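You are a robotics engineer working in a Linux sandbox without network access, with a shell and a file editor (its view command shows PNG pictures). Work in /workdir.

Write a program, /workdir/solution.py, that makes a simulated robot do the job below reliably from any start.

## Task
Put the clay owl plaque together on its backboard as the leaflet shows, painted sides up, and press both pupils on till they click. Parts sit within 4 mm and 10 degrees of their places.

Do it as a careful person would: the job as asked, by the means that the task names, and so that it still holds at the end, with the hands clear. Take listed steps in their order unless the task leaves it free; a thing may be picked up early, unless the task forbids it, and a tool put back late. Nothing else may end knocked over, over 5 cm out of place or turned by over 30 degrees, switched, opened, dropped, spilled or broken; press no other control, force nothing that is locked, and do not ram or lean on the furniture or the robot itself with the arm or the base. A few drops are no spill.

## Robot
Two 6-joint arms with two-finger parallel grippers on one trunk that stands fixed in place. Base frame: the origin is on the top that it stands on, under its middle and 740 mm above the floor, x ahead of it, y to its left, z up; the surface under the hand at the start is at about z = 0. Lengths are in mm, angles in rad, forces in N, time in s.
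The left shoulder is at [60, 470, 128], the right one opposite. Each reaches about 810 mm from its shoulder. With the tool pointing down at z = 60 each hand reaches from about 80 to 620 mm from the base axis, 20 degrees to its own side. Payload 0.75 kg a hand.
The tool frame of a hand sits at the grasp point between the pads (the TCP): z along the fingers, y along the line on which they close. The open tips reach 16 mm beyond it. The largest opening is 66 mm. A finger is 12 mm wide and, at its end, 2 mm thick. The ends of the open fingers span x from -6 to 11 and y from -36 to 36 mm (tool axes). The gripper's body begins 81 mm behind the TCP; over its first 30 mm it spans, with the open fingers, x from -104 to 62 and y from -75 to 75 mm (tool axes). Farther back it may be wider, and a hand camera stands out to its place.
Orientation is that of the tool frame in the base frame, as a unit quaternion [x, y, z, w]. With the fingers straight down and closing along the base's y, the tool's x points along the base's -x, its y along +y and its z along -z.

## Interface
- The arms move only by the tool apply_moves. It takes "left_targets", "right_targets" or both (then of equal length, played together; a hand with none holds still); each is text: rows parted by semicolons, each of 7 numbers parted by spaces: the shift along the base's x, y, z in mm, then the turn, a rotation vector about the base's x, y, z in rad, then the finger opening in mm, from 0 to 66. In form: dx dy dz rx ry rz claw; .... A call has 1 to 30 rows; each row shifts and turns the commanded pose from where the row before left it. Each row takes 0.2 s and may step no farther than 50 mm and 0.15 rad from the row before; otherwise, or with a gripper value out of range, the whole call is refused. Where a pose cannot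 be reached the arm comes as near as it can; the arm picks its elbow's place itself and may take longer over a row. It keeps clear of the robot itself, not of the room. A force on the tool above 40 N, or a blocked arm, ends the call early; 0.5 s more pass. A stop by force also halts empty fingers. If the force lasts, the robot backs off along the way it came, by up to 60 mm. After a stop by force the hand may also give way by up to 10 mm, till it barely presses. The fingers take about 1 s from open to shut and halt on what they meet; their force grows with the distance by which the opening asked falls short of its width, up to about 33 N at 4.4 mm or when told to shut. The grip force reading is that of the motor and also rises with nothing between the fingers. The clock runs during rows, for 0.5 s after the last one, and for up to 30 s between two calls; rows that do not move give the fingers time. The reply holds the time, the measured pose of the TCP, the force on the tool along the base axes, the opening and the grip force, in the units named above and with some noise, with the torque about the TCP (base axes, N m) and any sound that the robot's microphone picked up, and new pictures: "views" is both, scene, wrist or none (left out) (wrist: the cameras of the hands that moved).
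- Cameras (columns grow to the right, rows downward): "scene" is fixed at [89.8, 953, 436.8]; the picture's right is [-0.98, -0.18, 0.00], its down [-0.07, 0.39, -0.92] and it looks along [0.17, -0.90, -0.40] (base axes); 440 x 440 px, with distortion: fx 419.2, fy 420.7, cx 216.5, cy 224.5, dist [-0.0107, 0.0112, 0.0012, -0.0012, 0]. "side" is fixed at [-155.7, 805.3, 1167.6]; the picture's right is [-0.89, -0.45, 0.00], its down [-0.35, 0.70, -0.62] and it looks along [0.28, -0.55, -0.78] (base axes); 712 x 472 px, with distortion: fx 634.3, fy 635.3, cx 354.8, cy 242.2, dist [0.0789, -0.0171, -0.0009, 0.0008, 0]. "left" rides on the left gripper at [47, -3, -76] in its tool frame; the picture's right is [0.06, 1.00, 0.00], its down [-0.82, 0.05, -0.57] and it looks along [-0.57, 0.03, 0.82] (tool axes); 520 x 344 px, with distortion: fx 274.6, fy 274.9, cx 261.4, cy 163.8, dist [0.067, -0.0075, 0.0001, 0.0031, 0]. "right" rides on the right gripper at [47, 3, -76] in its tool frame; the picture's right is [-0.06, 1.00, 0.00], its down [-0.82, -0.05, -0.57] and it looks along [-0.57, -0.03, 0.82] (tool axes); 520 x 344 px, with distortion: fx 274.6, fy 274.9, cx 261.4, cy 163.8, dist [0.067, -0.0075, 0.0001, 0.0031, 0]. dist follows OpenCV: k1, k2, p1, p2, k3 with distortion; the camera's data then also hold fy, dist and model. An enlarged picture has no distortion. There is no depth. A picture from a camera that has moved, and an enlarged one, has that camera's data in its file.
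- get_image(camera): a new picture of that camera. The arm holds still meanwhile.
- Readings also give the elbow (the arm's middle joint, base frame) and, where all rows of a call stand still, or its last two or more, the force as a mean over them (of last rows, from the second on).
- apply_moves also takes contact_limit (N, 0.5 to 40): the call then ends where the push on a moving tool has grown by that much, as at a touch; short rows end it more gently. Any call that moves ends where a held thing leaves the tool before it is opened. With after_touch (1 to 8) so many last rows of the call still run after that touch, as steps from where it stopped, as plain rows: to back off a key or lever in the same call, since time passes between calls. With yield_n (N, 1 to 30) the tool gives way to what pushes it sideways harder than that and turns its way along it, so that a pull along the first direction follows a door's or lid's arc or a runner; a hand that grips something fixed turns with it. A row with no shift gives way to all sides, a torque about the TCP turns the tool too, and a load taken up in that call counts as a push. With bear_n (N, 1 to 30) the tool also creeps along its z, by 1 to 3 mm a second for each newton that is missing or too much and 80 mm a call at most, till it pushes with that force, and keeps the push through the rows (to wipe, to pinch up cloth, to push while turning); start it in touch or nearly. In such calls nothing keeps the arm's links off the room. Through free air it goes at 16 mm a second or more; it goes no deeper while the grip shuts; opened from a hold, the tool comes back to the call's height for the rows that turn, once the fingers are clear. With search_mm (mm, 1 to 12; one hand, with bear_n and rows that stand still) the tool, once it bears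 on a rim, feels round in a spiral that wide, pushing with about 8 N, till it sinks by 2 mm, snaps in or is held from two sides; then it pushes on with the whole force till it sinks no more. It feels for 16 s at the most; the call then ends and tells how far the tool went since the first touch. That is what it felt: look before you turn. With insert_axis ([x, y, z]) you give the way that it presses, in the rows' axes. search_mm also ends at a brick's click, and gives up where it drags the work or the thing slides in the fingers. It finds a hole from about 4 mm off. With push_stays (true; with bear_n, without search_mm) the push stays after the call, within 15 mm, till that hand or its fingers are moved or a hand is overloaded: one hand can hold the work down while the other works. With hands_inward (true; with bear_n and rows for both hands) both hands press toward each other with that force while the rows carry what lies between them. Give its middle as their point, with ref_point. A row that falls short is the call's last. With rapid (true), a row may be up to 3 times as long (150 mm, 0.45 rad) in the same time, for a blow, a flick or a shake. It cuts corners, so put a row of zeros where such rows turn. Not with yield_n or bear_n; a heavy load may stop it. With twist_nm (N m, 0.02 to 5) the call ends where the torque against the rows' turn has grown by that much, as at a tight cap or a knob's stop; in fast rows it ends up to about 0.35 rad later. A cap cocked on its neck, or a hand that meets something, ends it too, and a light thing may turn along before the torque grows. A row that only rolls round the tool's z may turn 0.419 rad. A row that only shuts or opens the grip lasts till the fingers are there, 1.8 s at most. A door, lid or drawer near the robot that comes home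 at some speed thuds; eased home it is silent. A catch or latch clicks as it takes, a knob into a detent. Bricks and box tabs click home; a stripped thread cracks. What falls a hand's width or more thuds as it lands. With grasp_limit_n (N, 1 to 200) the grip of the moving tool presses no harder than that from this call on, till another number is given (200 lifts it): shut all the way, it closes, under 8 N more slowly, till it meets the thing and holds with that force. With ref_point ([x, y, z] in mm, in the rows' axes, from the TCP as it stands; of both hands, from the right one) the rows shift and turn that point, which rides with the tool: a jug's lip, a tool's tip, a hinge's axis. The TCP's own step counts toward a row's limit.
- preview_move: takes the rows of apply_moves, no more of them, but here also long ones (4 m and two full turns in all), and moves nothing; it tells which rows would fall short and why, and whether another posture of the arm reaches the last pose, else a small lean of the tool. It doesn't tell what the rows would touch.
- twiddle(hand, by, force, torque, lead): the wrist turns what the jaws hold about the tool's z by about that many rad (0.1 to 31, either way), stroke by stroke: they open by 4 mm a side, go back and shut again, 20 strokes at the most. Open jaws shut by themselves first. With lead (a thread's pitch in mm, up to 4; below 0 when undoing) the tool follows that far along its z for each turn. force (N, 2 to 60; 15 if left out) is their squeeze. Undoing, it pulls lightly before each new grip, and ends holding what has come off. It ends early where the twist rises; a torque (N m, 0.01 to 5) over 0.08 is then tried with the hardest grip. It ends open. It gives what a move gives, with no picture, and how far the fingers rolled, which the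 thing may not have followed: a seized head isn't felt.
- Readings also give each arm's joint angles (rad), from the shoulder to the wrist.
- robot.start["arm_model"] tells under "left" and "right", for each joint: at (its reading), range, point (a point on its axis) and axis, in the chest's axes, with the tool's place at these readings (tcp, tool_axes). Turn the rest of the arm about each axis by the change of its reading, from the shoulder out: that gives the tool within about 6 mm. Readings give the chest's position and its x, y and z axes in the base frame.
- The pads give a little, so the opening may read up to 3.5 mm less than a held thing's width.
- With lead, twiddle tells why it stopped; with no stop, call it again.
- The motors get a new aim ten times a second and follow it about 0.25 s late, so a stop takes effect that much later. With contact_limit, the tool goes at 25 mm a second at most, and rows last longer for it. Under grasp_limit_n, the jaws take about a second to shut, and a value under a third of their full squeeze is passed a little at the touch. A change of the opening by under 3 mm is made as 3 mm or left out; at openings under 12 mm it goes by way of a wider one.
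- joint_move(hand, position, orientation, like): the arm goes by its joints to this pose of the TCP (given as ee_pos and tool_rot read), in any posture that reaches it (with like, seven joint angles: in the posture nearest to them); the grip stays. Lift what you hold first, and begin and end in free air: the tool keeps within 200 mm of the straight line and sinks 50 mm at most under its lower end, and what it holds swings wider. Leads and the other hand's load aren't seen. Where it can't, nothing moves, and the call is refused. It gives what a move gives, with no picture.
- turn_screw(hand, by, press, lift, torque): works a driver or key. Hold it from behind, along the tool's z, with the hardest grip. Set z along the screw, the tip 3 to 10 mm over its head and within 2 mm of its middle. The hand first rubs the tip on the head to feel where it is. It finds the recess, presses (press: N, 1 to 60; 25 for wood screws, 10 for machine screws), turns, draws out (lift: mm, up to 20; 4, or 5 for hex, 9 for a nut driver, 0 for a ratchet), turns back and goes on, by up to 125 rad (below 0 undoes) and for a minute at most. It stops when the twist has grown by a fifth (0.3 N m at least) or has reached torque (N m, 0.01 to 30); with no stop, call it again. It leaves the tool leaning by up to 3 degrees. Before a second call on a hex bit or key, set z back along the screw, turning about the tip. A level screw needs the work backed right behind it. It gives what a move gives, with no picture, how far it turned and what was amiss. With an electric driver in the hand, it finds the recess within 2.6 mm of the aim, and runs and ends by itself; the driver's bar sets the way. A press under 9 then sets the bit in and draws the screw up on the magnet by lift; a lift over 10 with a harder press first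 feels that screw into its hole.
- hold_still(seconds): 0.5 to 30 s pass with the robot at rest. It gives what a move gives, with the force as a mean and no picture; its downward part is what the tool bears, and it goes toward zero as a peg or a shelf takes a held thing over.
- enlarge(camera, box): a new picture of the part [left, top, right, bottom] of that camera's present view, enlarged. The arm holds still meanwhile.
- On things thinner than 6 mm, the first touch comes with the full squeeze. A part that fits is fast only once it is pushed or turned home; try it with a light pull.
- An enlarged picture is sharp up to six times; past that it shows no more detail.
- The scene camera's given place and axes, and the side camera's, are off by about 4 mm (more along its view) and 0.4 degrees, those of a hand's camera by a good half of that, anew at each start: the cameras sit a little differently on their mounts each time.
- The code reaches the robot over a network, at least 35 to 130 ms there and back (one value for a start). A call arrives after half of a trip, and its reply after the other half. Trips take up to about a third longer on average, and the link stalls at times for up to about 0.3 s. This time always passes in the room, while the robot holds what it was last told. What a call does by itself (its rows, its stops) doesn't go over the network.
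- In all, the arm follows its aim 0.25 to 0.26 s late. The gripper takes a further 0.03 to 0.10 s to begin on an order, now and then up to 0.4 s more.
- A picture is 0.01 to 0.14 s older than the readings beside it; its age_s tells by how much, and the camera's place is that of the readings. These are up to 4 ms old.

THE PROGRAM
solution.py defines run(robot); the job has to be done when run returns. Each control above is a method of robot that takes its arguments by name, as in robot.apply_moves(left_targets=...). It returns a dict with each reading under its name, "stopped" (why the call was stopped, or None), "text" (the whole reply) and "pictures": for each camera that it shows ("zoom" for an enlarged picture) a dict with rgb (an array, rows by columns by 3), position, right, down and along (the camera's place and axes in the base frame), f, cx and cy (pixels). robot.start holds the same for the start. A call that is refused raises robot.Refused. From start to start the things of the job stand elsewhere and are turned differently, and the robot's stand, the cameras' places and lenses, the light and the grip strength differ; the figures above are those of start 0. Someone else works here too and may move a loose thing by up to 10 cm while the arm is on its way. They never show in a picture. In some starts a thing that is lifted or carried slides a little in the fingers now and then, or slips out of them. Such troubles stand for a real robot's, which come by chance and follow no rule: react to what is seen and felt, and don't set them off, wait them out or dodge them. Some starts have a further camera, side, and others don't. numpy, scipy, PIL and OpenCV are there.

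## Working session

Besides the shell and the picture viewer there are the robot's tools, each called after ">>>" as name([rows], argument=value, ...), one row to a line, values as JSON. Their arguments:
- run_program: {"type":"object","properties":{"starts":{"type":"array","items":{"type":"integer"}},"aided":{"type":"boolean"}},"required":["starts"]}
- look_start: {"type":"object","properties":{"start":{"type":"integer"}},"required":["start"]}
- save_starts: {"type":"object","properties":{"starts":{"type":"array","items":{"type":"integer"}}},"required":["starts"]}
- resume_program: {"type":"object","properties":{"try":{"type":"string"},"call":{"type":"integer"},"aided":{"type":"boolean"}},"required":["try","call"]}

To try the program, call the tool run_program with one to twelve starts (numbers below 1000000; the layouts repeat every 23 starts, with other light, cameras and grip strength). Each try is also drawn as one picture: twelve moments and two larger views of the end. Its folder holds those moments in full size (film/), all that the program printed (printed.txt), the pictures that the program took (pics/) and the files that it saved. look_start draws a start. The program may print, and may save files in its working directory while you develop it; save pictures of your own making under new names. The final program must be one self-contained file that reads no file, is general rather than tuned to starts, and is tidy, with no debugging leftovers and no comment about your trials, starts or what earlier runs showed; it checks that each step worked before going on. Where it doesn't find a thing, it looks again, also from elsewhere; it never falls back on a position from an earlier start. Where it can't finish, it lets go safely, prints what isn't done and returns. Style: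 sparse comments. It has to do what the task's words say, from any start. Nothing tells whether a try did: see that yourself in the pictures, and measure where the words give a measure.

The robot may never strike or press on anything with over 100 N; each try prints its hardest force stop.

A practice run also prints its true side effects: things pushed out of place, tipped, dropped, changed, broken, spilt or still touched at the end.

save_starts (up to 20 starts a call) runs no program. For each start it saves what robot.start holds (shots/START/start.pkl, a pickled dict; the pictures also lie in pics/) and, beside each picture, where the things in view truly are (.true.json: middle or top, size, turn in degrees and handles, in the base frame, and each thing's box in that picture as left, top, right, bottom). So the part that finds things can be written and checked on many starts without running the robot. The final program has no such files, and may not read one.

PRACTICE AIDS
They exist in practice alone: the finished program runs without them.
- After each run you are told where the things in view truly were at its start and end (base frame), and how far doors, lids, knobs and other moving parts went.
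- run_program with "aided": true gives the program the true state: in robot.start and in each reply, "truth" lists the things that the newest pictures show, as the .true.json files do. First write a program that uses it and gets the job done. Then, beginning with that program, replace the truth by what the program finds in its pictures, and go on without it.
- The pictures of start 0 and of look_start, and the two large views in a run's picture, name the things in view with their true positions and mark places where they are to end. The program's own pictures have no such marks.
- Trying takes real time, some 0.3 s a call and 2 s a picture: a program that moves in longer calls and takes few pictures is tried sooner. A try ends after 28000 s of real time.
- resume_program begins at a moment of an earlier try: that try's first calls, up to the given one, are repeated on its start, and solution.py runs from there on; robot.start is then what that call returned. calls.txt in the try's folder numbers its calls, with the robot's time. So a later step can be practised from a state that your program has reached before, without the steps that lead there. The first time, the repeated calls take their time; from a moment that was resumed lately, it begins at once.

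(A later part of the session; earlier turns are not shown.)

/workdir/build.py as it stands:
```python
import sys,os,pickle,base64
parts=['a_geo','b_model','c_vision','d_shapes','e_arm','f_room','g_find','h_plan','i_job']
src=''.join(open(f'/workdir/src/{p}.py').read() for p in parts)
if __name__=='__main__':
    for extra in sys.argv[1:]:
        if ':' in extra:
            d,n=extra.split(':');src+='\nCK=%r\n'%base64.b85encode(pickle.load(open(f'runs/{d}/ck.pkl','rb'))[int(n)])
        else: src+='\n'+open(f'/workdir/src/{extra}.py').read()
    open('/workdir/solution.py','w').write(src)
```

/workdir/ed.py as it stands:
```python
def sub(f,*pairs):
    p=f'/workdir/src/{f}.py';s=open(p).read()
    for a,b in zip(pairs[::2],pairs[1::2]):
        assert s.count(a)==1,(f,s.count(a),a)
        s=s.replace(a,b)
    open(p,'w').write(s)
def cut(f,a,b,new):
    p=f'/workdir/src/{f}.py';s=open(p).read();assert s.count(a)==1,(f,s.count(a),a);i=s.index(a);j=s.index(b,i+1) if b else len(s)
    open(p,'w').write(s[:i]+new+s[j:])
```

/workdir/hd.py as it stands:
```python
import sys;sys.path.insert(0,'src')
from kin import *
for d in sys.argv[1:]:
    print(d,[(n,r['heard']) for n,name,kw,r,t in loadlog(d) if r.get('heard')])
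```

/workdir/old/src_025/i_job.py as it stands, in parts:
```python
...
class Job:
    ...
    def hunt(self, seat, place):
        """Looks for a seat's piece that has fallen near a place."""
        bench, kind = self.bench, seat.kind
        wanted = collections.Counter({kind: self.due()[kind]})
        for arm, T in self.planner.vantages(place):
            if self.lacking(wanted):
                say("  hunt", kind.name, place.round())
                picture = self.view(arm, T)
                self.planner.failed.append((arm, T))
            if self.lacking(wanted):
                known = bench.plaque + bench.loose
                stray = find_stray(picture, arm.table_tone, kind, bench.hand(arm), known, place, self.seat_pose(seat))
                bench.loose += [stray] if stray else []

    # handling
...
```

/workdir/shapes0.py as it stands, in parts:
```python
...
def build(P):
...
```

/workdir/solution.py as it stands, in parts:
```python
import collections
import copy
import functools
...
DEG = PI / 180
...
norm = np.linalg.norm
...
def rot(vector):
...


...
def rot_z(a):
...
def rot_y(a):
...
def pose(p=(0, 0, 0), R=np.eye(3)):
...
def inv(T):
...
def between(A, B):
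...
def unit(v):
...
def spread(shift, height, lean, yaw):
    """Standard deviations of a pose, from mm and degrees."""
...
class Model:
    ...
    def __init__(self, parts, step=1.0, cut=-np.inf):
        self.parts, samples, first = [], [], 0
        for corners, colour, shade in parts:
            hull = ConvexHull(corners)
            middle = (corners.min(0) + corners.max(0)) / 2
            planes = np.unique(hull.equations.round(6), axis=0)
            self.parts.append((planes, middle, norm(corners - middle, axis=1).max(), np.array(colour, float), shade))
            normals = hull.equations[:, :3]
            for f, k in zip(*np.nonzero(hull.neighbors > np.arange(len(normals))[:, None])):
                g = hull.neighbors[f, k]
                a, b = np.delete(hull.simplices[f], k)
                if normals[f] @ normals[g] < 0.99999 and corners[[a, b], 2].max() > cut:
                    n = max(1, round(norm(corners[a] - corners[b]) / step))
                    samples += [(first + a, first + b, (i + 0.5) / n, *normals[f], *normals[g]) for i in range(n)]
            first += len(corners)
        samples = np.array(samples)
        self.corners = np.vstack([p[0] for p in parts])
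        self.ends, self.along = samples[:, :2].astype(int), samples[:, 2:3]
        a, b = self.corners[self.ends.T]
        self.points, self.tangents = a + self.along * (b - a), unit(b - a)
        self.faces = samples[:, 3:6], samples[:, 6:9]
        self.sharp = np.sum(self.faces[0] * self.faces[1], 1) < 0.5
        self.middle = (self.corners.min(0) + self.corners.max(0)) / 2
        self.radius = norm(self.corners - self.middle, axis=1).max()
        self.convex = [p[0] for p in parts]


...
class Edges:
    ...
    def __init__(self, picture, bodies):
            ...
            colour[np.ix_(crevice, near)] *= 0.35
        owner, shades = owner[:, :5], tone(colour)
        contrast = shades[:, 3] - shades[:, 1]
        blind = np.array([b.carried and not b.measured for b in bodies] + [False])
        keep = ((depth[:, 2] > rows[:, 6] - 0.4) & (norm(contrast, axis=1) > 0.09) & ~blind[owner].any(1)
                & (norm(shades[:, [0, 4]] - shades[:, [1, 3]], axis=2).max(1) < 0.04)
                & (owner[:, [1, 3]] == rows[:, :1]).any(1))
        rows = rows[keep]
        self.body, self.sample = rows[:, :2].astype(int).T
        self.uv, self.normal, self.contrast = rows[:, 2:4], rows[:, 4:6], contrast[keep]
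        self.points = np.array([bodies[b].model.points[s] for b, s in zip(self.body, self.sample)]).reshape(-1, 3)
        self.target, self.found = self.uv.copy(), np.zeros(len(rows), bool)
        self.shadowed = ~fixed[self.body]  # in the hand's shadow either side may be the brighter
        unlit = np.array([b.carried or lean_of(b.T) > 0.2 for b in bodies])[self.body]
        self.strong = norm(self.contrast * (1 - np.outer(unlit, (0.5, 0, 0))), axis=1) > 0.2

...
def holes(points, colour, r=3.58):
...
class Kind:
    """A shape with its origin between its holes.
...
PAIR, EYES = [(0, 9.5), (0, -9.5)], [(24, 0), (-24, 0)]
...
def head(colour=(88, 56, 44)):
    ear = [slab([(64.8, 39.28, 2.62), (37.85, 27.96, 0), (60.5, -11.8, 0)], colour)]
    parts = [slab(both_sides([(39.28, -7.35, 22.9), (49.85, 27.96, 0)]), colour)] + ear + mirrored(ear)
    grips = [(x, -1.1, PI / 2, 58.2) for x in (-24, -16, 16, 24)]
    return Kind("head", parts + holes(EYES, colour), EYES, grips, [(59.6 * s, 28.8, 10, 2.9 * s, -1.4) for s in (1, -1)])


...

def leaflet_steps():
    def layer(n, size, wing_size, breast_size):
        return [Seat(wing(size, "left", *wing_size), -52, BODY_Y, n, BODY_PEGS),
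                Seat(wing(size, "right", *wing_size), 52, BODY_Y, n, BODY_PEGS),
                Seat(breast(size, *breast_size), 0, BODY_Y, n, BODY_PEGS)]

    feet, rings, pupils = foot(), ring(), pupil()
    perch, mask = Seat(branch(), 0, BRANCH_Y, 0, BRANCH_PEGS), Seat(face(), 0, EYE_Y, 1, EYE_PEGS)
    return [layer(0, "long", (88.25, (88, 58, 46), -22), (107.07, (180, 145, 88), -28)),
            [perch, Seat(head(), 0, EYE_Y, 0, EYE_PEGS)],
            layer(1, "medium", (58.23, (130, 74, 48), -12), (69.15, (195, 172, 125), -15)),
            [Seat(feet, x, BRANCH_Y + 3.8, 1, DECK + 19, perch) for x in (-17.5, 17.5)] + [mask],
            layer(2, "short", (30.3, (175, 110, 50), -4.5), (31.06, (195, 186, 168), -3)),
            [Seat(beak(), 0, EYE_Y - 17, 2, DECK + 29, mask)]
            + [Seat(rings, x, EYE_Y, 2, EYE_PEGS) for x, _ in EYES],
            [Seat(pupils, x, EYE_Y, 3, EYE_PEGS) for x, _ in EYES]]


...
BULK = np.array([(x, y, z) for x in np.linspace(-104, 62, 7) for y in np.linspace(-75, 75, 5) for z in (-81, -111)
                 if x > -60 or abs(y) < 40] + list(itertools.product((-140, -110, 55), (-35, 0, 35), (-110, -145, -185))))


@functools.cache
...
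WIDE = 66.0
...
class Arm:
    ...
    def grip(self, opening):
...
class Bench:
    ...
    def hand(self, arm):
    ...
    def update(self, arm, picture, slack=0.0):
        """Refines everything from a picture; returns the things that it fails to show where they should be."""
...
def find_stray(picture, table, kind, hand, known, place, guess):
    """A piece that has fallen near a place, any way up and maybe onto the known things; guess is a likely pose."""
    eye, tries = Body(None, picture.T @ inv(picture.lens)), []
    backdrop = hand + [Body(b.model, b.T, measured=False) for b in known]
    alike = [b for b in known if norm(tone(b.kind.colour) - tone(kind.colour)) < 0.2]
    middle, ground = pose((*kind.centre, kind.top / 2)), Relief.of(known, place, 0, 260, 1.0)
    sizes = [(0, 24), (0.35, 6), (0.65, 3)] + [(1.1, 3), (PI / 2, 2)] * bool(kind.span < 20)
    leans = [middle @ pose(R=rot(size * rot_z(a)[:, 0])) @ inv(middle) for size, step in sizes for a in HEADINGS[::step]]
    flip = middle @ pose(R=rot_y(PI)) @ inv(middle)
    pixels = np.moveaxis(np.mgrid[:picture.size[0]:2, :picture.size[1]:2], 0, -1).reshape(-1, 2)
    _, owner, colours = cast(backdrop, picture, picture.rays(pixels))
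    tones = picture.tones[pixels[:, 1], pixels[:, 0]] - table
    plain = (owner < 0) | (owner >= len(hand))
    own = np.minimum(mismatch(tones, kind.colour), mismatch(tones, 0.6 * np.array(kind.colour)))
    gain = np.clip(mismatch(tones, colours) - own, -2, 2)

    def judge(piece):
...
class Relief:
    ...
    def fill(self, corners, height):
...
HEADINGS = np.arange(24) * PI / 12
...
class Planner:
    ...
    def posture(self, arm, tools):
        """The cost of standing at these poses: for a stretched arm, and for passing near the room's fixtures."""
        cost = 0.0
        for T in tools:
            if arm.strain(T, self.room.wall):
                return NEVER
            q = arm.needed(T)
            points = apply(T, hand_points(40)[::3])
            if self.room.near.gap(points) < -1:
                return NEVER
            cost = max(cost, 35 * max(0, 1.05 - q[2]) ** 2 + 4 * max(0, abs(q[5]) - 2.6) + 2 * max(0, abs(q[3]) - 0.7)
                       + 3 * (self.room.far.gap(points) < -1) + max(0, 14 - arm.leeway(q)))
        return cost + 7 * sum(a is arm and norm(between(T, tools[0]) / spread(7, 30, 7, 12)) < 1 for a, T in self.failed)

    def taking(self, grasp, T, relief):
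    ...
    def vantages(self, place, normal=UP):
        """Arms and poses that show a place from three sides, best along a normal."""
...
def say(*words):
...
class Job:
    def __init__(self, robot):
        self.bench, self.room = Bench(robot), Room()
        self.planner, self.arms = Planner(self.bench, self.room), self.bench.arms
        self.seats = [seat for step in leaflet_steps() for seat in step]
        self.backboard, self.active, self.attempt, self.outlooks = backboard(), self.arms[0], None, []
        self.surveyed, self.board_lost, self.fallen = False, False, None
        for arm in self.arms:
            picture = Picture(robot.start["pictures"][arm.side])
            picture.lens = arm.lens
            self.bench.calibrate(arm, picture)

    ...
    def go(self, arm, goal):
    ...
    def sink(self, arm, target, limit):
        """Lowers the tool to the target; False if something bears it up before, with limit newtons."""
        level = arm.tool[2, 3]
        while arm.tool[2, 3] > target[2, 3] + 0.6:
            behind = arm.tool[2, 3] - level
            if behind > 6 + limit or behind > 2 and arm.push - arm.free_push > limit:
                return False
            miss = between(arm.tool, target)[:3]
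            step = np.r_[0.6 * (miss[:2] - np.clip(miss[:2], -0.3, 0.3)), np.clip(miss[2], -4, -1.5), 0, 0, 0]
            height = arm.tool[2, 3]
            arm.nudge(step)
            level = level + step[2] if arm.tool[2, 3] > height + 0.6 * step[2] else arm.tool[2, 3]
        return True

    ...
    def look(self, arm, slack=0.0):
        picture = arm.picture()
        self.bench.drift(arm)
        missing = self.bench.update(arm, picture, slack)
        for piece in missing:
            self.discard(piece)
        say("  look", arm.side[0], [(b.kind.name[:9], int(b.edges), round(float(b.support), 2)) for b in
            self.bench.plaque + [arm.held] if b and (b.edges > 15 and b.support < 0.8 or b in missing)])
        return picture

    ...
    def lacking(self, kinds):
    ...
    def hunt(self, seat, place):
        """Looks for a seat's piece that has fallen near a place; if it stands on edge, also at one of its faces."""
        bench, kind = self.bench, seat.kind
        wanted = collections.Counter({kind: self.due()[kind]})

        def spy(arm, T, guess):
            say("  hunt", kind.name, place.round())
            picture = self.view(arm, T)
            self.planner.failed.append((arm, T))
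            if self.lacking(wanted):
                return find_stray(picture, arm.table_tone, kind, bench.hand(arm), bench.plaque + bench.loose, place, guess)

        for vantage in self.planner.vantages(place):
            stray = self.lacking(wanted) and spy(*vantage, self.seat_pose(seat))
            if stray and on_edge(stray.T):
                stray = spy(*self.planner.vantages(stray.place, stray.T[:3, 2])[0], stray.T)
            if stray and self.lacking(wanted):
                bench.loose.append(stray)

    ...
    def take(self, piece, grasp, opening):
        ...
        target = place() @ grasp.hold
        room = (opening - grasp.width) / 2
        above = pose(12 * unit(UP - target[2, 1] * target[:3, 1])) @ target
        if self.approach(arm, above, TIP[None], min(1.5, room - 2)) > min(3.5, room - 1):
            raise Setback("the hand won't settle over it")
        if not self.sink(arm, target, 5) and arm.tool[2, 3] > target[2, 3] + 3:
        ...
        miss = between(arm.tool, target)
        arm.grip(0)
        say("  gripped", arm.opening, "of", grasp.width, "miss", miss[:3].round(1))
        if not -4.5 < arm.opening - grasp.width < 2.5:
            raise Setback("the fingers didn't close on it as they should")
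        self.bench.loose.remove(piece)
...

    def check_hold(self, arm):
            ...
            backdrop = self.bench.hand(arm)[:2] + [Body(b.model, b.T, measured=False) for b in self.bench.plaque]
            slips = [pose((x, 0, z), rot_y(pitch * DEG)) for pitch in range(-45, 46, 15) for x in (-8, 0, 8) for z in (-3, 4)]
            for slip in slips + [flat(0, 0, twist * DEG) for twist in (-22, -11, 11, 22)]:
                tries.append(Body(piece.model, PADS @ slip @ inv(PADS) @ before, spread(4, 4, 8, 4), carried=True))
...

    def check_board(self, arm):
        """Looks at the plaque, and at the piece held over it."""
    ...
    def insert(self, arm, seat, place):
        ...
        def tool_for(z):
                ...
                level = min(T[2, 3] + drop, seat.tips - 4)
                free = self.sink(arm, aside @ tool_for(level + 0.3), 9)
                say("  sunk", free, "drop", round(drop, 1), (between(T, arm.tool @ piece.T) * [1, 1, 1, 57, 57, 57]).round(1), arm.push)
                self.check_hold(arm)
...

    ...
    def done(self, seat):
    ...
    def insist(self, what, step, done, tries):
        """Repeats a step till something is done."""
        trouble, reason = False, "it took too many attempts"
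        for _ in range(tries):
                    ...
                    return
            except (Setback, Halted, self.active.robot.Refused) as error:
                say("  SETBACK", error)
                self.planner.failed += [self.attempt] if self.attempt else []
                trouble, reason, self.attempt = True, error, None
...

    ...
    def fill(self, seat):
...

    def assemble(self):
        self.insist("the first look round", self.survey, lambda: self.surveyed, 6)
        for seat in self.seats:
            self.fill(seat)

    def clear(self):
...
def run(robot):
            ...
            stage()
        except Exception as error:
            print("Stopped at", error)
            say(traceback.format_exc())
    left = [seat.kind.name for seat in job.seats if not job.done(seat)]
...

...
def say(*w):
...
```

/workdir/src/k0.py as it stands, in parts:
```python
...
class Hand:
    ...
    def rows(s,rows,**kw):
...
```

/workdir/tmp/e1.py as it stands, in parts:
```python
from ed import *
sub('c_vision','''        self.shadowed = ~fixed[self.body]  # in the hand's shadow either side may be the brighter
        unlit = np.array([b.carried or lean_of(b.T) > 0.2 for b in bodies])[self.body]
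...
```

```bash
cd /workdir && cat > tmp/e2.py <<'E'
from ed import *
sub('i_job','''        self.surveyed, self.board_lost, self.fallen = False, False, None
''','''        self.surveyed, self.inspected, self.board_lost, self.fallen = False, False, False, None
''','''    def assemble(self):
        self.insist("the first look round", self.survey, lambda: self.surveyed, 6)
        for seat in self.seats:
            self.fill(seat)
''','''    def inspect(self):
        """Looks over the plaque from three sides; a piece that has left its seat is due again."""
        supports = collections.defaultdict(list)
        for arm, vantage in self.planner.vantages(self.bench.board.place):
            arm.claw = WIDE
            self.go(arm, vantage)
            self.check_board(arm)
            for seat in self.seats:
                supports[seat] += [seat.piece.support] * (seat.piece.edges >= 25)
        for seat in self.seats:
            say("  last look", seat.kind.name, np.round(supports[seat], 2))
            if max(supports[seat], default=1) < 0.3:
                self.bench.mounted.remove(seat.piece)
                seat.piece = None
        self.inspected = True

    def assemble(self):
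        self.insist("the first look round", self.survey, lambda: self.surveyed, 6)
        for seat in self.seats:
            self.fill(seat)
        self.insist("the last look", self.inspect, lambda: self.inspected, 3)
        for seat in self.seats:
            if not seat.piece:
                self.fill(seat)
''')
sub('i_job','[seat.piece.support] * (seat.piece.edges >= 25)','[seat.piece.support] if seat.piece.edges >= 25 else []')
E
PYTHONPATH=. python3 tmp/e2.py; python3 build.py dev; awk 'length>120{print FILENAME":"FNR": "length}' src/[a-i]_*.py; python3 -m pyflakes solution.py 2>&1 | head; grep -n "say(\|traceback" src/[a-i]_*.py | cut -c1-110
```

```text
src/d_shapes.py:78: 121
src/d_shapes.py:188: 122
src/g_find.py:137: 121
src/g_find.py:185: 298
src/h_plan.py:60: 121
src/h_plan.py:124: 193
src/i_job.py:211: 123
src/i_job.py:284: 126
src/i_job.py:381: 136
python3.13: No module named pyflakes
src/g_find.py:185:    say("  stray?", best.place.round(), int(best.T[2, 3]), round(lean_of(best.T) / DEG), bes
src/h_plan.py:124:                say("  righting", round(take - g.effort, 1), round(cost, 1), round(g.tilt / 
src/i_job.py:9:def say(*words):
src/i_job.py:53:        say("  approach", _, round(miss, 1), round(height, 1))
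src/i_job.py:80:            say("  lost sight of", piece.kind.name, piece.edges)
src/i_job.py:90:        say("  look", arm.side[0], [(b.kind.name[:9], int(b.edges), round(float(b.support), 2)
src/i_job.py:103:                say("  found", piece.kind.name, piece.place.round(), round(piece.support, 2),
src/i_job.py:155:                say("  no board")
src/i_job.py:158:            say("  board", bench.board.T[:2, 3].round(), round(bench.board.support, 2),
src/i_job.py:207:            say("  hunt", kind.name, place.round())
src/i_job.py:264:        say("  gripped", arm.opening, "of", grasp.width, "miss", miss[:3].round(1))
src/i_job.py:291:        say("  hold", (between(before, piece.T) * [1, 1, 1, 57, 57, 57]).round(1), piece.edge
src/i_job.py:329:        say("  seated", (miss * [1, 1, 1, 57, 57, 57]).round(1), piece.edges, round(piece.sup
src/i_job.py:381:                say("  sunk", free, "drop", round(drop, 1), (between(T, arm.tool @ piece.T) *
src/i_job.py:435:            say("  dome", miss[:3].round(1), arm.reply[arm.side + "_mean force"], arm.opening
src/i_job.py:455:        say("drag", piece.kind.name, cost, way, options[0][0], lean_of(tool @ DOWN))
src/i_job.py:494:        say(seat.kind.name, round(cost, 1), grasp.arm.side, "tilt", round(grasp.tilt / DEG), 
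src/i_job.py:514:            say("  dropped", arm.held.kind.name, arm.tool[:3, 3].round())
src/i_job.py:538:                say("  SETBACK", error)
src/i_job.py:575:            say("  last look", seat.kind.name, np.round(supports[seat], 2))
src/i_job.py:615:            say(traceback.format_exc())
```

>>> run_program(starts=[49,50,51,53,54,69])

```text
start 49: the program ran to its end; ended at 1358 s after 799 calls; force stops 2, the hardest at 42 N; side effects: none; picture: runs/033_start49/film.png
truly, at the start (base frame, mm): plaque backboard middle [399.0, 44.0, 26.0], turned -95.0 degrees; long breast piece middle [162.0, 78.0, 5.0], turned -93.0 degrees; medium breast piece middle [467.0, 256.0, 5.0], turned -1.0 degrees; short breast piece middle [548.0, -268.0, 5.0], turned -174.0 degrees; long left wing middle [116.0, 210.0, 5.0], turned 164.0 degrees; medium left wing middle [222.0, 404.0, 5.0], turned -174.0 degrees; short left wing middle [236.0, 253.0, 5.0], turned -50.0 degrees; long right wing middle [360.0, -142.0, 5.0], turned -15.0 degrees; medium right wing middle [173.0, -16.0, 5.0], turned 11.0 degrees; short right wing middle [143.0, -300.0, 5.0], turned -73.0 degrees; owl head middle [496.0, 377.0, 5.0], turned -17.0 degrees; owl face middle [462.0, -169.0, 10.0], turned 130.0 degrees; owl beak middle [276.0, -150.0, 7.0], turned -180.0 degrees; eye ring middle [340.0, -266.0, 5.0], turned 94.0 degrees; eye ring middle [338.0, -317.0, 5.0], turned -76.0 degrees; clay branch middle [376.0, 355.0, 10.0], turned -88.0 degrees
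truly, at the end (base frame, mm): plaque backboard middle [400.0, 45.0, 26.0], turned -95.0 degrees; long breast piece middle [380.0, 45.0, 19.0], turned -92.0 degrees; medium breast piece middle [400.0, 46.0, 29.0], turned -95.0 degrees; short breast piece middle [419.0, 44.0, 39.0], turned -95.0 degrees; long left wing middle [395.0, 100.0, 19.0], turned -98.0 degrees; medium left wing middle [409.0, 98.0, 29.0], turned -98.0 degrees; short left wing middle [424.0, 95.0, 39.0], turned -94.0 degrees; long right wing middle [386.0, -7.0, 19.0], turned -92.0 degrees; medium right wing middle [401.0, -7.0, 29.0], turned -94.0 degrees; short right wing middle [415.0, -9.0, 39.0], turned -94.0 degrees; owl head middle [484.0, 38.0, 19.0], turned -95.0 degrees; owl face middle [475.0, 39.0, 34.0], turned -94.0 degrees; owl beak middle [460.0, 40.0, 41.0], turned -94.0 degrees; eye ring middle [476.0, 15.0, 39.0], turned -19.0 degrees; eye ring middle [481.0, 63.0, 39.0], turned 25.0 degrees; clay branch middle [307.0, 53.0, 24.0], turned -95.0 degrees
The owl is put together and both pupils have clicked.

start 50: the program ran to its end; ended at 1456 s after 830 calls; force stops 0; side effects: none; picture: runs/033_start50/film.png
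truly, at the start (base frame, mm): plaque backboard middle [340.0, 41.0, 26.0], turned 90.0 degrees; long breast piece middle [219.0, 213.0, 5.0], turned -111.0 degrees; medium breast piece middle [417.0, 195.0, 5.0], turned -79.0 degrees; short breast piece middle [301.0, -146.0, 5.0], turned 78.0 degrees; long left wing middle [222.0, 465.0, 5.0], turned -79.0 degrees; medium left wing middle [258.0, 347.0, 5.0], turned -88.0 degrees; short left wing middle [75.0, 320.0, 5.0], turned -167.0 degrees; long right wing middle [76.0, -208.0, 5.0], turned 78.0 degrees; medium right wing middle [159.0, -111.0, 5.0], turned 78.0 degrees; short right wing middle [124.0, -288.0, 5.0], turned -131.0 degrees; owl head middle [529.0, 348.0, 5.0], turned -47.0 degrees; owl face middle [370.0, -234.0, 10.0], turned -173.0 degrees; owl beak middle [318.0, -347.0, 7.0], turned -67.0 degrees; eye ring middle [210.0, -299.0, 5.0], turned -75.0 degrees; eye ring middle [236.0, -161.0, 5.0], turned -99.0 degrees; clay branch middle [379.0, 368.0, 10.0], turned -83.0 degrees
truly, at the end (base frame, mm): plaque backboard middle [340.0, 41.0, 26.0], turned 89.0 degrees; long breast piece middle [360.0, 41.0, 19.0], turned 90.0 degrees; medium breast piece middle [340.0, 40.0, 29.0], turned 89.0 degrees; short breast piece middle [321.0, 41.0, 39.0], turned 88.0 degrees; long left wing middle [349.0, -13.0, 19.0], turned 86.0 degrees; medium left wing middle [334.0, -10.0, 29.0], turned 92.0 degrees; short left wing middle [320.0, -11.0, 39.0], turned 90.0 degrees; long right wing middle [350.0, 95.0, 19.0], turned 93.0 degrees; medium right wing middle [336.0, 93.0, 29.0], turned 90.0 degrees; short right wing middle [322.0, 92.0, 39.0], turned 89.0 degrees; owl head middle [255.0,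 42.0, 19.0], turned 89.0 degrees; owl face middle [265.0, 42.0, 34.0], turned 89.0 degrees; owl beak middle [280.0, 41.0, 41.0], turned 88.0 degrees; eye ring middle [260.0, 18.0, 39.0], turned 19.0 degrees; eye ring middle [262.0, 66.0, 39.0], turned -175.0 degrees; clay branch middle [434.0, 39.0, 24.0], turned 89.0 degrees
The owl is put together and both pupils have clicked.

start 51: the program ran to its end; ended at 1237 s after 721 calls; force stops 0; side effects: none; picture: runs/033_start51/film.png
truly, at the start (base frame, mm): plaque backboard middle [330.0, -49.0, 26.0], turned -88.0 degrees; long breast piece middle [278.0, 97.0, 5.0], turned -90.0 degrees; medium breast piece middle [421.0, 105.0, 5.0], turned -89.0 degrees; short breast piece middle [466.0, -205.0, 5.0], turned 59.0 degrees; long left wing middle [261.0, 355.0, 5.0], turned -57.0 degrees; medium left wing middle [305.0, 216.0, 5.0], turned -16.0 degrees; short left wing middle [99.0, 0.0, 5.0], turned -54.0 degrees; long right wing middle [266.0, -216.0, 5.0], turned -88.0 degrees; medium right wing middle [326.0, -395.0, 5.0], turned 124.0 degrees; short right wing middle [222.0, -368.0, 5.0], turned -67.0 degrees; owl head middle [513.0, 310.0, 5.0], turned -33.0 degrees; owl face middle [634.0, -401.0, 10.0], turned 126.0 degrees; owl beak middle [366.0, -202.0, 7.0], turned -165.0 degrees; eye ring middle [419.0, -400.0, 5.0], turned 122.0 degrees; eye ring middle [315.0, -479.0, 5.0], turned -21.0 degrees; clay branch middle [395.0, 245.0, 10.0], turned -90.0 degrees
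truly, at the end (base frame, mm): plaque backboard middle [330.0, -49.0, 26.0], turned -89.0 degrees; long breast piece middle [310.0, -51.0, 19.0], turned -87.0 degrees; medium breast piece middle [329.0, -49.0, 29.0], turned -89.0 degrees; short breast piece middle [348.0, -49.0, 39.0], turned -89.0 degrees; long left wing middle [319.0, 5.0, 19.0], turned -92.0 degrees; medium left wing middle [334.0, 5.0, 29.0], turned -92.0 degrees; short left wing middle [347.0, 4.0, 39.0], turned -89.0 degrees; long right wing middle [322.0, -103.0, 19.0], turned -85.0 degrees; medium right wing middle [336.0, -102.0, 29.0], turned -85.0 degrees; short right wing middle [350.0, -101.0, 39.0], turned -89.0 degrees; owl head middle [414.0, -47.0, 19.0], turned -89.0 degrees; owl face middle [405.0, -48.0, 34.0], turned -88.0 degrees; owl beak middle [390.0, -48.0, 41.0], turned -88.0 degrees; eye ring middle [409.0, -71.0, 39.0], turned -159.0 degrees; eye ring middle [408.0, -23.0, 39.0], turned 27.0 degrees; clay branch middle [236.0, -52.0, 24.0], turned -89.0 degrees
The owl is put together and both pupils have clicked.

start 53: the program ran to its end; ended at 1284 s after 735 calls; force stops 0; side effects: none; picture: runs/033_start53/film.png
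truly, at the start (base frame, mm): plaque backboard middle [285.0, -60.0, 26.0], turned -90.0 degrees; long breast piece middle [206.0, 106.0, 5.0], turned -85.0 degrees; medium breast piece middle [363.0, 106.0, 5.0], turned -93.0 degrees; short breast piece middle [327.0, -284.0, 5.0], turned -166.0 degrees; long left wing middle [115.0, 213.0, 5.0], turned -20.0 degrees; medium left wing middle [316.0, 403.0, 5.0], turned -146.0 degrees; short left wing middle [244.0, 203.0, 5.0], turned 14.0 degrees; long right wing middle [461.0, 54.0, 5.0], turned 176.0 degrees; medium right wing middle [234.0, -268.0, 5.0], turned 40.0 degrees; short right wing middle [414.0, -263.0, 5.0], turned -87.0 degrees; owl head middle [498.0, 273.0, 5.0], turned 132.0 degrees; owl face middle [239.0, -556.0, 10.0], turned 56.0 degrees; owl beak middle [97.0, -23.0, 7.0], turned 2.0 degrees; eye ring middle [281.0, -384.0, 5.0], turned 116.0 degrees; eye ring middle [205.0, -432.0, 5.0], turned 56.0 degrees; clay branch middle [344.0, 247.0, 10.0], turned -87.0 degrees
truly, at the end (base frame, mm): plaque backboard middle [285.0, -61.0, 26.0], turned -90.0 degrees; long breast piece middle [265.0, -61.0, 19.0], turned -91.0 degrees; medium breast piece middle [285.0, -61.0, 29.0], turned -90.0 degrees; short breast piece middle [303.0, -61.0, 39.0], turned -91.0 degrees; long left wing middle [275.0, -7.0, 19.0], turned -94.0 degrees; medium left wing middle [290.0, -8.0, 29.0], turned -93.0 degrees; short left wing middle [303.0, -9.0, 39.0], turned -90.0 degrees; long right wing middle [275.0, -114.0, 19.0], turned -89.0 degrees; medium right wing middle [290.0, -114.0, 29.0], turned -88.0 degrees; short right wing middle [303.0, -114.0, 39.0], turned -89.0 degrees; owl head middle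 [370.0, -61.0, 19.0], turned -90.0 degrees; owl face middle [360.0, -62.0, 34.0], turned -90.0 degrees; owl beak middle [345.0, -63.0, 41.0], turned -90.0 degrees; eye ring middle [363.0, -86.0, 39.0], turned 16.0 degrees; eye ring middle [364.0, -38.0, 39.0], turned -41.0 degrees; clay branch middle [190.0, -61.0, 24.0], turned -90.0 degrees
The owl is put together and both pupils have clicked.

start 54: the program ran to its end; ended at 1132 s after 693 calls; force stops 0; side effects: none; picture: runs/033_start54/film.png
truly, at the start (base frame, mm): plaque backboard middle [335.0, -60.0, 26.0], turned -90.0 degrees; long breast piece middle [255.0, 104.0, 5.0], turned -87.0 degrees; medium breast piece middle [393.0, 125.0, 5.0], turned -104.0 degrees; short breast piece middle [392.0, -236.0, 5.0], turned -88.0 degrees; long left wing middle [185.0, 325.0, 5.0], turned -3.0 degrees; medium left wing middle [71.0, 173.0, 5.0], turned 170.0 degrees; short left wing middle [264.0, 173.0, 5.0], turned -84.0 degrees; long right wing middle [512.0, -475.0, 5.0], turned 32.0 degrees; medium right wing middle [134.0, -118.0, 5.0], turned -112.0 degrees; short right wing middle [401.0, -380.0, 5.0], turned 118.0 degrees; owl head middle [573.0, 225.0, 5.0], turned 10.0 degrees; owl face middle [539.0, -345.0, 10.0], turned 117.0 degrees; owl beak middle [347.0, -301.0, 7.0], turned -88.0 degrees; eye ring middle [385.0, -513.0, 5.0], turned -177.0 degrees; eye ring middle [68.0, -183.0, 5.0], turned 88.0 degrees; clay branch middle [382.0, 293.0, 10.0], turned 21.0 degrees
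truly, at the end (base frame, mm): plaque backboard middle [335.0, -60.0, 26.0], turned -90.0 degrees; long breast piece middle [315.0, -61.0, 19.0], turned -89.0 degrees; medium breast piece middle [334.0, -60.0, 29.0], turned -92.0 degrees; short breast piece middle [353.0, -60.0, 39.0], turned -90.0 degrees; long left wing middle [325.0, -6.0, 19.0], turned -93.0 degrees; medium left wing middle [341.0, -8.0, 29.0], turned -90.0 degrees; short left wing middle [354.0, -8.0, 39.0], turned -92.0 degrees; long right wing middle [326.0, -114.0, 19.0], turned -86.0 degrees; medium right wing middle [341.0, -113.0, 29.0], turned -86.0 degrees; short right wing middle [354.0, -113.0, 39.0], turned -89.0 degrees; owl head middle [420.0, -61.0, 19.0], turned -90.0 degrees; owl face middle [410.0, -60.0, 34.0], turned -90.0 degrees; owl beak middle [395.0, -60.0, 41.0], turned -90.0 degrees; eye ring middle [414.0, -37.0, 39.0], turned -122.0 degrees; eye ring middle [414.0, -84.0, 39.0], turned -3.0 degrees; clay branch middle [241.0, -61.0, 24.0], turned -90.0 degrees
The owl is put together and both pupils have clicked.

start 69: the program ran to its end; ended at 1304 s after 768 calls; force stops 0; side effects: none; picture: runs/033_start69/film.png
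truly, at the start (base frame, mm): plaque backboard middle [372.0, 52.0, 26.0], turned -90.0 degrees; long breast piece middle [262.0, 199.0, 5.0], turned -94.0 degrees; medium breast piece middle [458.0, 232.0, 5.0], turned -99.0 degrees; short breast piece middle [455.0, -121.0, 5.0], turned 162.0 degrees; long left wing middle [220.0, 446.0, 5.0], turned -95.0 degrees; medium left wing middle [224.0, 303.0, 5.0], turned -42.0 degrees; short left wing middle [55.0, 83.0, 5.0], turned -17.0 degrees; long right wing middle [283.0, -122.0, 5.0], turned -80.0 degrees; medium right wing middle [269.0, -306.0, 5.0], turned -125.0 degrees; short right wing middle [176.0, -344.0, 5.0], turned 36.0 degrees; owl head middle [486.0, 348.0, 5.0], turned -7.0 degrees; owl face middle [519.0, -248.0, 10.0], turned 86.0 degrees; owl beak middle [134.0, -59.0, 7.0], turned -81.0 degrees; eye ring middle [233.0, -229.0, 5.0], turned 101.0 degrees; eye ring middle [136.0, 18.0, 5.0], turned -76.0 degrees; clay branch middle [362.0, 364.0, 10.0], turned -89.0 degrees
truly, at the end (base frame, mm): plaque backboard middle [372.0, 52.0, 26.0], turned -90.0 degrees; long breast piece middle [353.0, 50.0, 19.0], turned -88.0 degrees; medium breast piece middle [372.0, 51.0, 29.0], turned -90.0 degrees; short breast piece middle [391.0, 51.0, 39.0], turned -90.0 degrees; long left wing middle [363.0, 106.0, 19.0], turned -94.0 degrees; medium left wing middle [378.0, 104.0, 29.0], turned -90.0 degrees; short left wing middle [392.0, 103.0, 39.0], turned -90.0 degrees; long right wing middle [363.0, -2.0, 19.0], turned -88.0 degrees; medium right wing middle [378.0, -1.0, 29.0], turned -90.0 degrees; short right wing middle [391.0, -1.0, 39.0], turned -89.0 degrees; owl head middle [457.0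, 52.0, 19.0], turned -90.0 degrees; owl face middle [448.0, 51.0, 34.0], turned -90.0 degrees; owl beak middle [433.0, 52.0, 41.0], turned -90.0 degrees; eye ring middle [452.0, 76.0, 39.0], turned -28.0 degrees; eye ring middle [451.0, 28.0, 39.0], turned -118.0 degrees; clay branch middle [279.0, 52.0, 24.0], turned -90.0 degrees
The owl is put together and both pupils have clicked.
```

```bash
cd /workdir; cp -r src old/src_033; python3 st.py runs/033_* | cut -c1-140; python3 hd.py runs/033_* | cut -c1-200; for d in runs/033_*; do grep "last look" $d/say.txt | sed 's/.*last look //' | awk -F'[' '{gsub(/\]/,"",$2); n=split($2,a," "); m=-1; for(i=1;i<=n;i++) if(a[i]>m) m=a[i]; printf "%s ", m} END{print ""}'; done
```

```text
## runs/033_start49
   107 SETBACK it isn't where it was | long breast piece
   366 seated [ 0.1 0. -0. -0. 0. 0. ] 92 0.48 foot
   398 sunk False drop 3.5 [ 0.5 0.8 25.3 0.5 -0.3 -0. ] 15.0 face
   691 SETBACK stopped in row 3 (left hand): the force on the tool passed its limit at 40 N ( | pupil
   710 SETBACK stopped in row 3 (left hand): the force on the tool passed its limit at 42 N ( | pupil
## runs/033_start50
   40 SETBACK it has moved | long left wing
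   202 sunk False drop 1.3 [ 1. -0.4 7.9 -0.2 0. 0.1] 17.86 branch
   215 sunk False drop 1.3 [ 0.9 0.3 7.3 -0.2 -0.4 0.2] 12.57 branch
   401 sunk False drop 0.0 [-0.3 0.9 7.5 0.4 -0.5 0.1] 10.52 foot
   491 hold [ 0.1 1.8 0.9 0.5 -1.9 4.8] 189 0.99 face
   797 hold [-0. 0.1 -0.2 -0. 0.5 0. ] 34 0.74 pupil
## runs/033_start51
   348 SETBACK it lies otherwise than planned for | foot
   550 seated [ 0. -0.1 -0. -0. -0. 0. ] 80 0.41 beak
## runs/033_start53
   220 sunk False drop 8.1 [ 0.4 1.6 37.4 0.7 -0.6 0.1] 14.96 head
   258 hold [ 1.6 -0.1 1.4 -0.1 1.8 -0.4] 165 0.98 medium left wing
   276 SETBACK it isn't where it was | medium right wing
   348 SETBACK it lies otherwise than planned for | foot
   381 seated [-0.1 -1.7 0.3 0.3 -0.1 0.7] 115 0.79 foot
   589 hold [-0.1 0. 3.7 0.4 0.4 -0.2] 90 0.93 eye ring
## runs/033_start54
   73 SETBACK it isn't where it was | long right wing
   367 seated [ 0.2 0.2 0.1 -0.1 0.1 0.7] 108 0.57 foot
   648 sunk False drop 0.0 [ 1.2 1.2 6.2 -0. 0.1 0. ] 12.42 pupil
## runs/033_start69
   51 hold [ -0.1 0.2 -10.6 0.2 -33.8 -0.6] 168 0.9 long left wing
   234 sunk False drop 0.0 [ 0.9 -0.7 18.3 -0.4 -0.1 0.3] 13.19 medium left wing
   425 sunk False drop 0.0 [ 2.4 -1.5 27.7 -0.3 -0.5 0.5] 15.37 face
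   467 sunk False drop 0.0 [ 0. -0.1 10.5 0.1 0.1 -0.1] 14.03 short left wing
   468 hold [ 4.4 -0. 1.8 0.1 -1.4 0.3] 113 0.98 short left wing
   552 hold [-1.7 0. 5.8 -0.2 0.5 0. ] 167 0.98 short breast piece
runs/033_start49 [(710, 'snap'), (789, 'snap')]
runs/033_start50 [(763, 'snap'), (820, 'snap')]
runs/033_start51 [(668, 'snap'), (712, 'snap')]
runs/033_start53 [(679, 'snap'), (727, 'snap')]
runs/033_start54 [(623, 'snap'), (684, 'snap')]
runs/033_start69 [(706, 'snap'), (759, 'snap')]
0.95 0.92 0.82 0.81 0.96 0.93 0.98 0.99 0.77 0.74 1. 0.98 0.99 1. 1. 0.98 0.95 0.61 1. 
0.97 1. 0.98 0.89 0.95 0.88 1. 1. 0.76 0.81 0.93 0.89 0.99 0.99 0.97 1. 0.97 0.63 0.84 
0.94 0.73 0.96 0.9 0.96 0.96 0.96 0.97 0.75 0.82 0.98 1. 0.96 1. 0.94 0.98 0.96 1. 1. 
0.92 0.95 0.99 0.86 1. 0.97 1. 1. 0.88 0.76 1. 0.95 1. 1. 1. 1. 0.98 1. 0.95 
1. 0.8 1. 0.87 1. 0.96 0.84 0.99 0.74 0.81 0.97 1. 0.98 1. 0.88 0.98 0.98 1. 0.97 
0.98 0.98 0.94 0.9 1. 0.95 0.98 0.98 0.75 0.84 0.95 0.97 0.98 1. 0.88 1. 1. 0.93 1. 
```

```bash
cd /workdir && cat > tmp/e3.py <<'E'
from ed import *
sub('a_geo','import collections\n','''"""Puts the clay owl plaque together.

The hands' cameras fit models of the pieces, the backboard and the fingers to every picture, which gives the things'
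places and the arms' errors. Each piece is taken up, threaded onto its pegs and checked; the pupils are pressed till
they click.
"""
import collections
''')
sub('b_model','''        self.ends, self.along = samples[:, :2].astype(int), samples[:, 2:3]
        a, b = self.corners[self.ends.T]
        self.points, self.tangents = a + self.along * (b - a), unit(b - a)
''','''        a, b = self.corners[samples[:, :2].astype(int).T]
        self.points, self.tangents = a + samples[:, 2:3] * (b - a), unit(b - a)
''')
sub('c_vision','''        self.body, self.sample = rows[:, :2].astype(int).T
''','''        self.body, samples = rows[:, :2].astype(int).T
''','zip(self.body, self.sample)','zip(self.body, samples)')
sub('d_shapes','''    return Kind("head", parts + holes(EYES, colour), EYES, grips, [(59.6 * s, 28.8, 10, 2.9 * s, -1.4) for s in (1, -1)])
''','''    marks = [(59.6 * s, 28.8, 10, 2.9 * s, -1.4) for s in (1, -1)]
    return Kind("head", parts + holes(EYES, colour), EYES, grips, marks)
''','''                 if x > -60 or abs(y) < 40] + list(itertools.product((-140, -110, 55), (-35, 0, 35), (-110, -145, -185))))
''','''                 if x > -60 or abs(y) < 40]
                + list(itertools.product((-140, -110, 55), (-35, 0, 35), (-110, -145, -185))))
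''','''def leaflet_steps():
''','''def leaflet_steps():
    """The seats, step by step as on the leaflet."""
''')
sub('g_find','''    leans = [middle @ pose(R=rot(size * rot_z(a)[:, 0])) @ inv(middle) for size, step in sizes for a in HEADINGS[::step]]
''','''    leans = [middle @ pose(R=rot(size * rot_z(a)[:, 0])) @ inv(middle) for size, n in sizes for a in HEADINGS[::n]]
''')
sub('h_plan','''        return cost + 7 * sum(a is arm and norm(between(T, tools[0]) / spread(7, 30, 7, 12)) < 1 for a, T in self.failed)
''','''        failures = sum(a is arm and norm(between(T, tools[0]) / spread(7, 30, 7, 12)) < 1 for a, T in self.failed)
        return cost + 7 * failures
''')
sub('i_job','''        bench, kind = self.bench, seat.kind
        wanted''','''        bench, kind = self.bench, seat.kind
        wanted''','''            if self.lacking(wanted):
                return find_stray(picture, arm.table_tone, kind, bench.hand(arm), bench.plaque + bench.loose, place, guess)
''','''            known = bench.plaque + bench.loose
            if self.lacking(wanted):
                return find_stray(picture, arm.table_tone, kind, bench.hand(arm), known, place, guess)
''','''            slips = [pose((x, 0, z), rot_y(pitch * DEG)) for pitch in range(-45, 46, 15) for x in (-8, 0, 8) for z in (-3, 4)]
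''','''            slips = [pose((x, 0, z), rot_y(a * DEG)) for a in range(-45, 46, 15) for x in (-8, 0, 8) for z in (-3, 4)]
''','''        miss = between(arm.tool, target)
        arm.grip(0)
        say("  gripped", arm.opening, "of", grasp.width, "miss", miss[:3].round(1))
''','''        arm.grip(0)
        say("  gripped", arm.opening, "of", grasp.width, "miss", between(arm.tool, target)[:3].round(1))
''','''                free = self.sink(arm, aside @ tool_for(level + 0.3), 9)
                say("  sunk", free, "drop"''','''                self.sink(arm, aside @ tool_for(level + 0.3), 9)
                say("  sunk", (arm.tool @ piece.T)[2, 3] < level + 1, "drop"''','''        missing = self.bench.update(arm, picture, slack)
        for piece in missing:
''','''        for piece in self.bench.update(arm, picture, slack):
''','b.support < 0.8 or b in missing)','b.support < 0.8)')
E
PYTHONPATH=. python3 tmp/e3.py
cat > final.py <<'E'
# writes the final solution.py: the sources without the development prints
import ast,re,build
src=build.src;lines=src.split('\n');drop=set()
for n in ast.walk(ast.parse(src)):
    if isinstance(n,ast.Expr) and isinstance(n.value,ast.Call) and getattr(n.value.func,'id','')=='say' or isinstance(n,ast.FunctionDef) and n.name=='say':
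        drop|=set(range(n.lineno-1,n.end_lineno))
s='\n'.join(l for i,l in enumerate(lines) if i not in drop)
s=re.sub(r'\n{4,}','\n\n\n',s);s=re.sub(r'\n+(# -----)',r'\n\n\n\1',s).rstrip()+'\n'
ast.parse(s);open('solution.py','w').write(s)
print(len(s.split('\n')),'lines; long:',[i+1 for i,l in enumerate(s.split('\n')) if len(l)>120])
# unused names
t=ast.parse(s);loads={n.id for n in ast.walk(t) if isinstance(n,ast.Name) and isinstance(n.ctx,ast.Load)};attrs={n.attr for n in ast.walk(t) if isinstance(n,ast.Attribute) and isinstance(n.ctx,ast.Load)}
print('unused defs',[n.name for n in ast.walk(t) if isinstance(n,(ast.FunctionDef,ast.ClassDef)) and n.name not in loads|attrs])
print('unused attrs',{n.attr for n in ast.walk(t) if isinstance(n,ast.Attribute) and isinstance(n.ctx,ast.Store)}-attrs)
print('unused globals',{n.id for b in t.body if isinstance(b,ast.Assign) for n in ast.walk(b) if isinstance(n,ast.Name) and isinstance(n.ctx,ast.Store)}-loads)
for f in ast.walk(t):
    if isinstance(f,ast.FunctionDef):
        st={n.id for n in ast.walk(f) if isinstance(n,ast.Name) and isinstance(n.ctx,ast.Store)}|{a.arg for a in f.args.args}
        u=st-{n.id for n in ast.walk(f) if isinstance(n,ast.Name) and isinstance(n.ctx,ast.Load)}-{'_','self'}
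        if u: print(f.name,u)
import builtins
stores={n.id for n in ast.walk(t) if isinstance(n,ast.Name) and isinstance(n.ctx,ast.Store)}|{n.name for n in ast.walk(t) if isinstance(n,(ast.FunctionDef,ast.ClassDef,ast.ExceptHandler))}|{n.arg for n in ast.walk(t) if isinstance(n,ast.arg)}|{(a.asname or a.name) for n in ast.walk(t) if isinstance(n,(ast.Import,ast.ImportFrom)) for a in n.names}
print('undefined',loads-stores-set(dir(builtins)))
E
python3 final.py; grep -n "#" solution.py | grep -v -- "# -----"; grep -n "\.reply" solution.py
```

```text
2021 lines; long: []
unused defs []
unused attrs set()
unused globals set()
undefined set()
304:        # Of the edges of a thing that is held or leans, either side may be the brighter.
347:        offset += 0.37 * np.clip(self.contrast[:, 0], -0.5, 0.5)  # the brighter side bleeds over
621:STIFFNESS = 118e3  # of a joint, N mm / rad
623:# The robot keeps these balls (x, y, z, radius) round its hands off these posts (x, y, radius, height) of its stand.
657:        self.play = np.array([-0.025, 0.0])  # the shoulder's lag as it lifts and as it lowers
658:        self.slack = 0.0  # where the first joint's aim stands within its play
1450:    # moving
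1497:    # looking
1636:    # handling
1848:            # A slow push may meet the force stop too early, as that counts the joints' friction too.
711:        self.reply = reply
715:        picture = Picture(self.reply["pictures"][self.side])
```

```bash
cd /workdir && cat > tmp/e4.py <<'E'
from ed import *
sub('i_job','''            except (Setback, Halted, self.active.robot.Refused) as error:
                say("  SETBACK", error)
''','''            except Exception as error:
                say("  SETBACK", error, "" if isinstance(error, (Setback, Halted)) else traceback.format_exc())
''','''        """Repeats a step till something is done."""
''','''        """Repeats a step till something is done; whatever goes wrong, the hand gets clear and tries afresh."""
''')
E
PYTHONPATH=. python3 tmp/e4.py; python3 final.py; cp solution.py old/final_034.py; cp -r src old/src_034; tail -22 solution.py
```

```text
2021 lines; long: []
unused defs []
unused attrs set()
unused globals set()
undefined set()

    def withdraw(self):
        """Lets go of what is held and takes the hands away."""
        try:
            self.insist("clearing the hands", self.clear, lambda: all(a.parked and not a.held for a in self.arms), 5)
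        finally:
            for arm in self.arms:
                if arm.held:
                    self.sink(arm, raised(arm.tool, -apply(arm.tool @ arm.held.T, arm.held.kind.sole)[:, 2].min()), 4)
                    arm.grip(arm.opening + 2 * SLACK)
                    self.lift(arm, 60)


def run(robot):
    job = Job(robot)
    for stage in (job.assemble, job.withdraw):
        try:
            stage()
        except Exception as error:
            print("Stopped at", error)
    left = [seat.kind.name for seat in job.seats if not job.done(seat)]
    print("Not done: " + ", ".join(left) if left else "The owl is put together and both pupils have clicked.")
```

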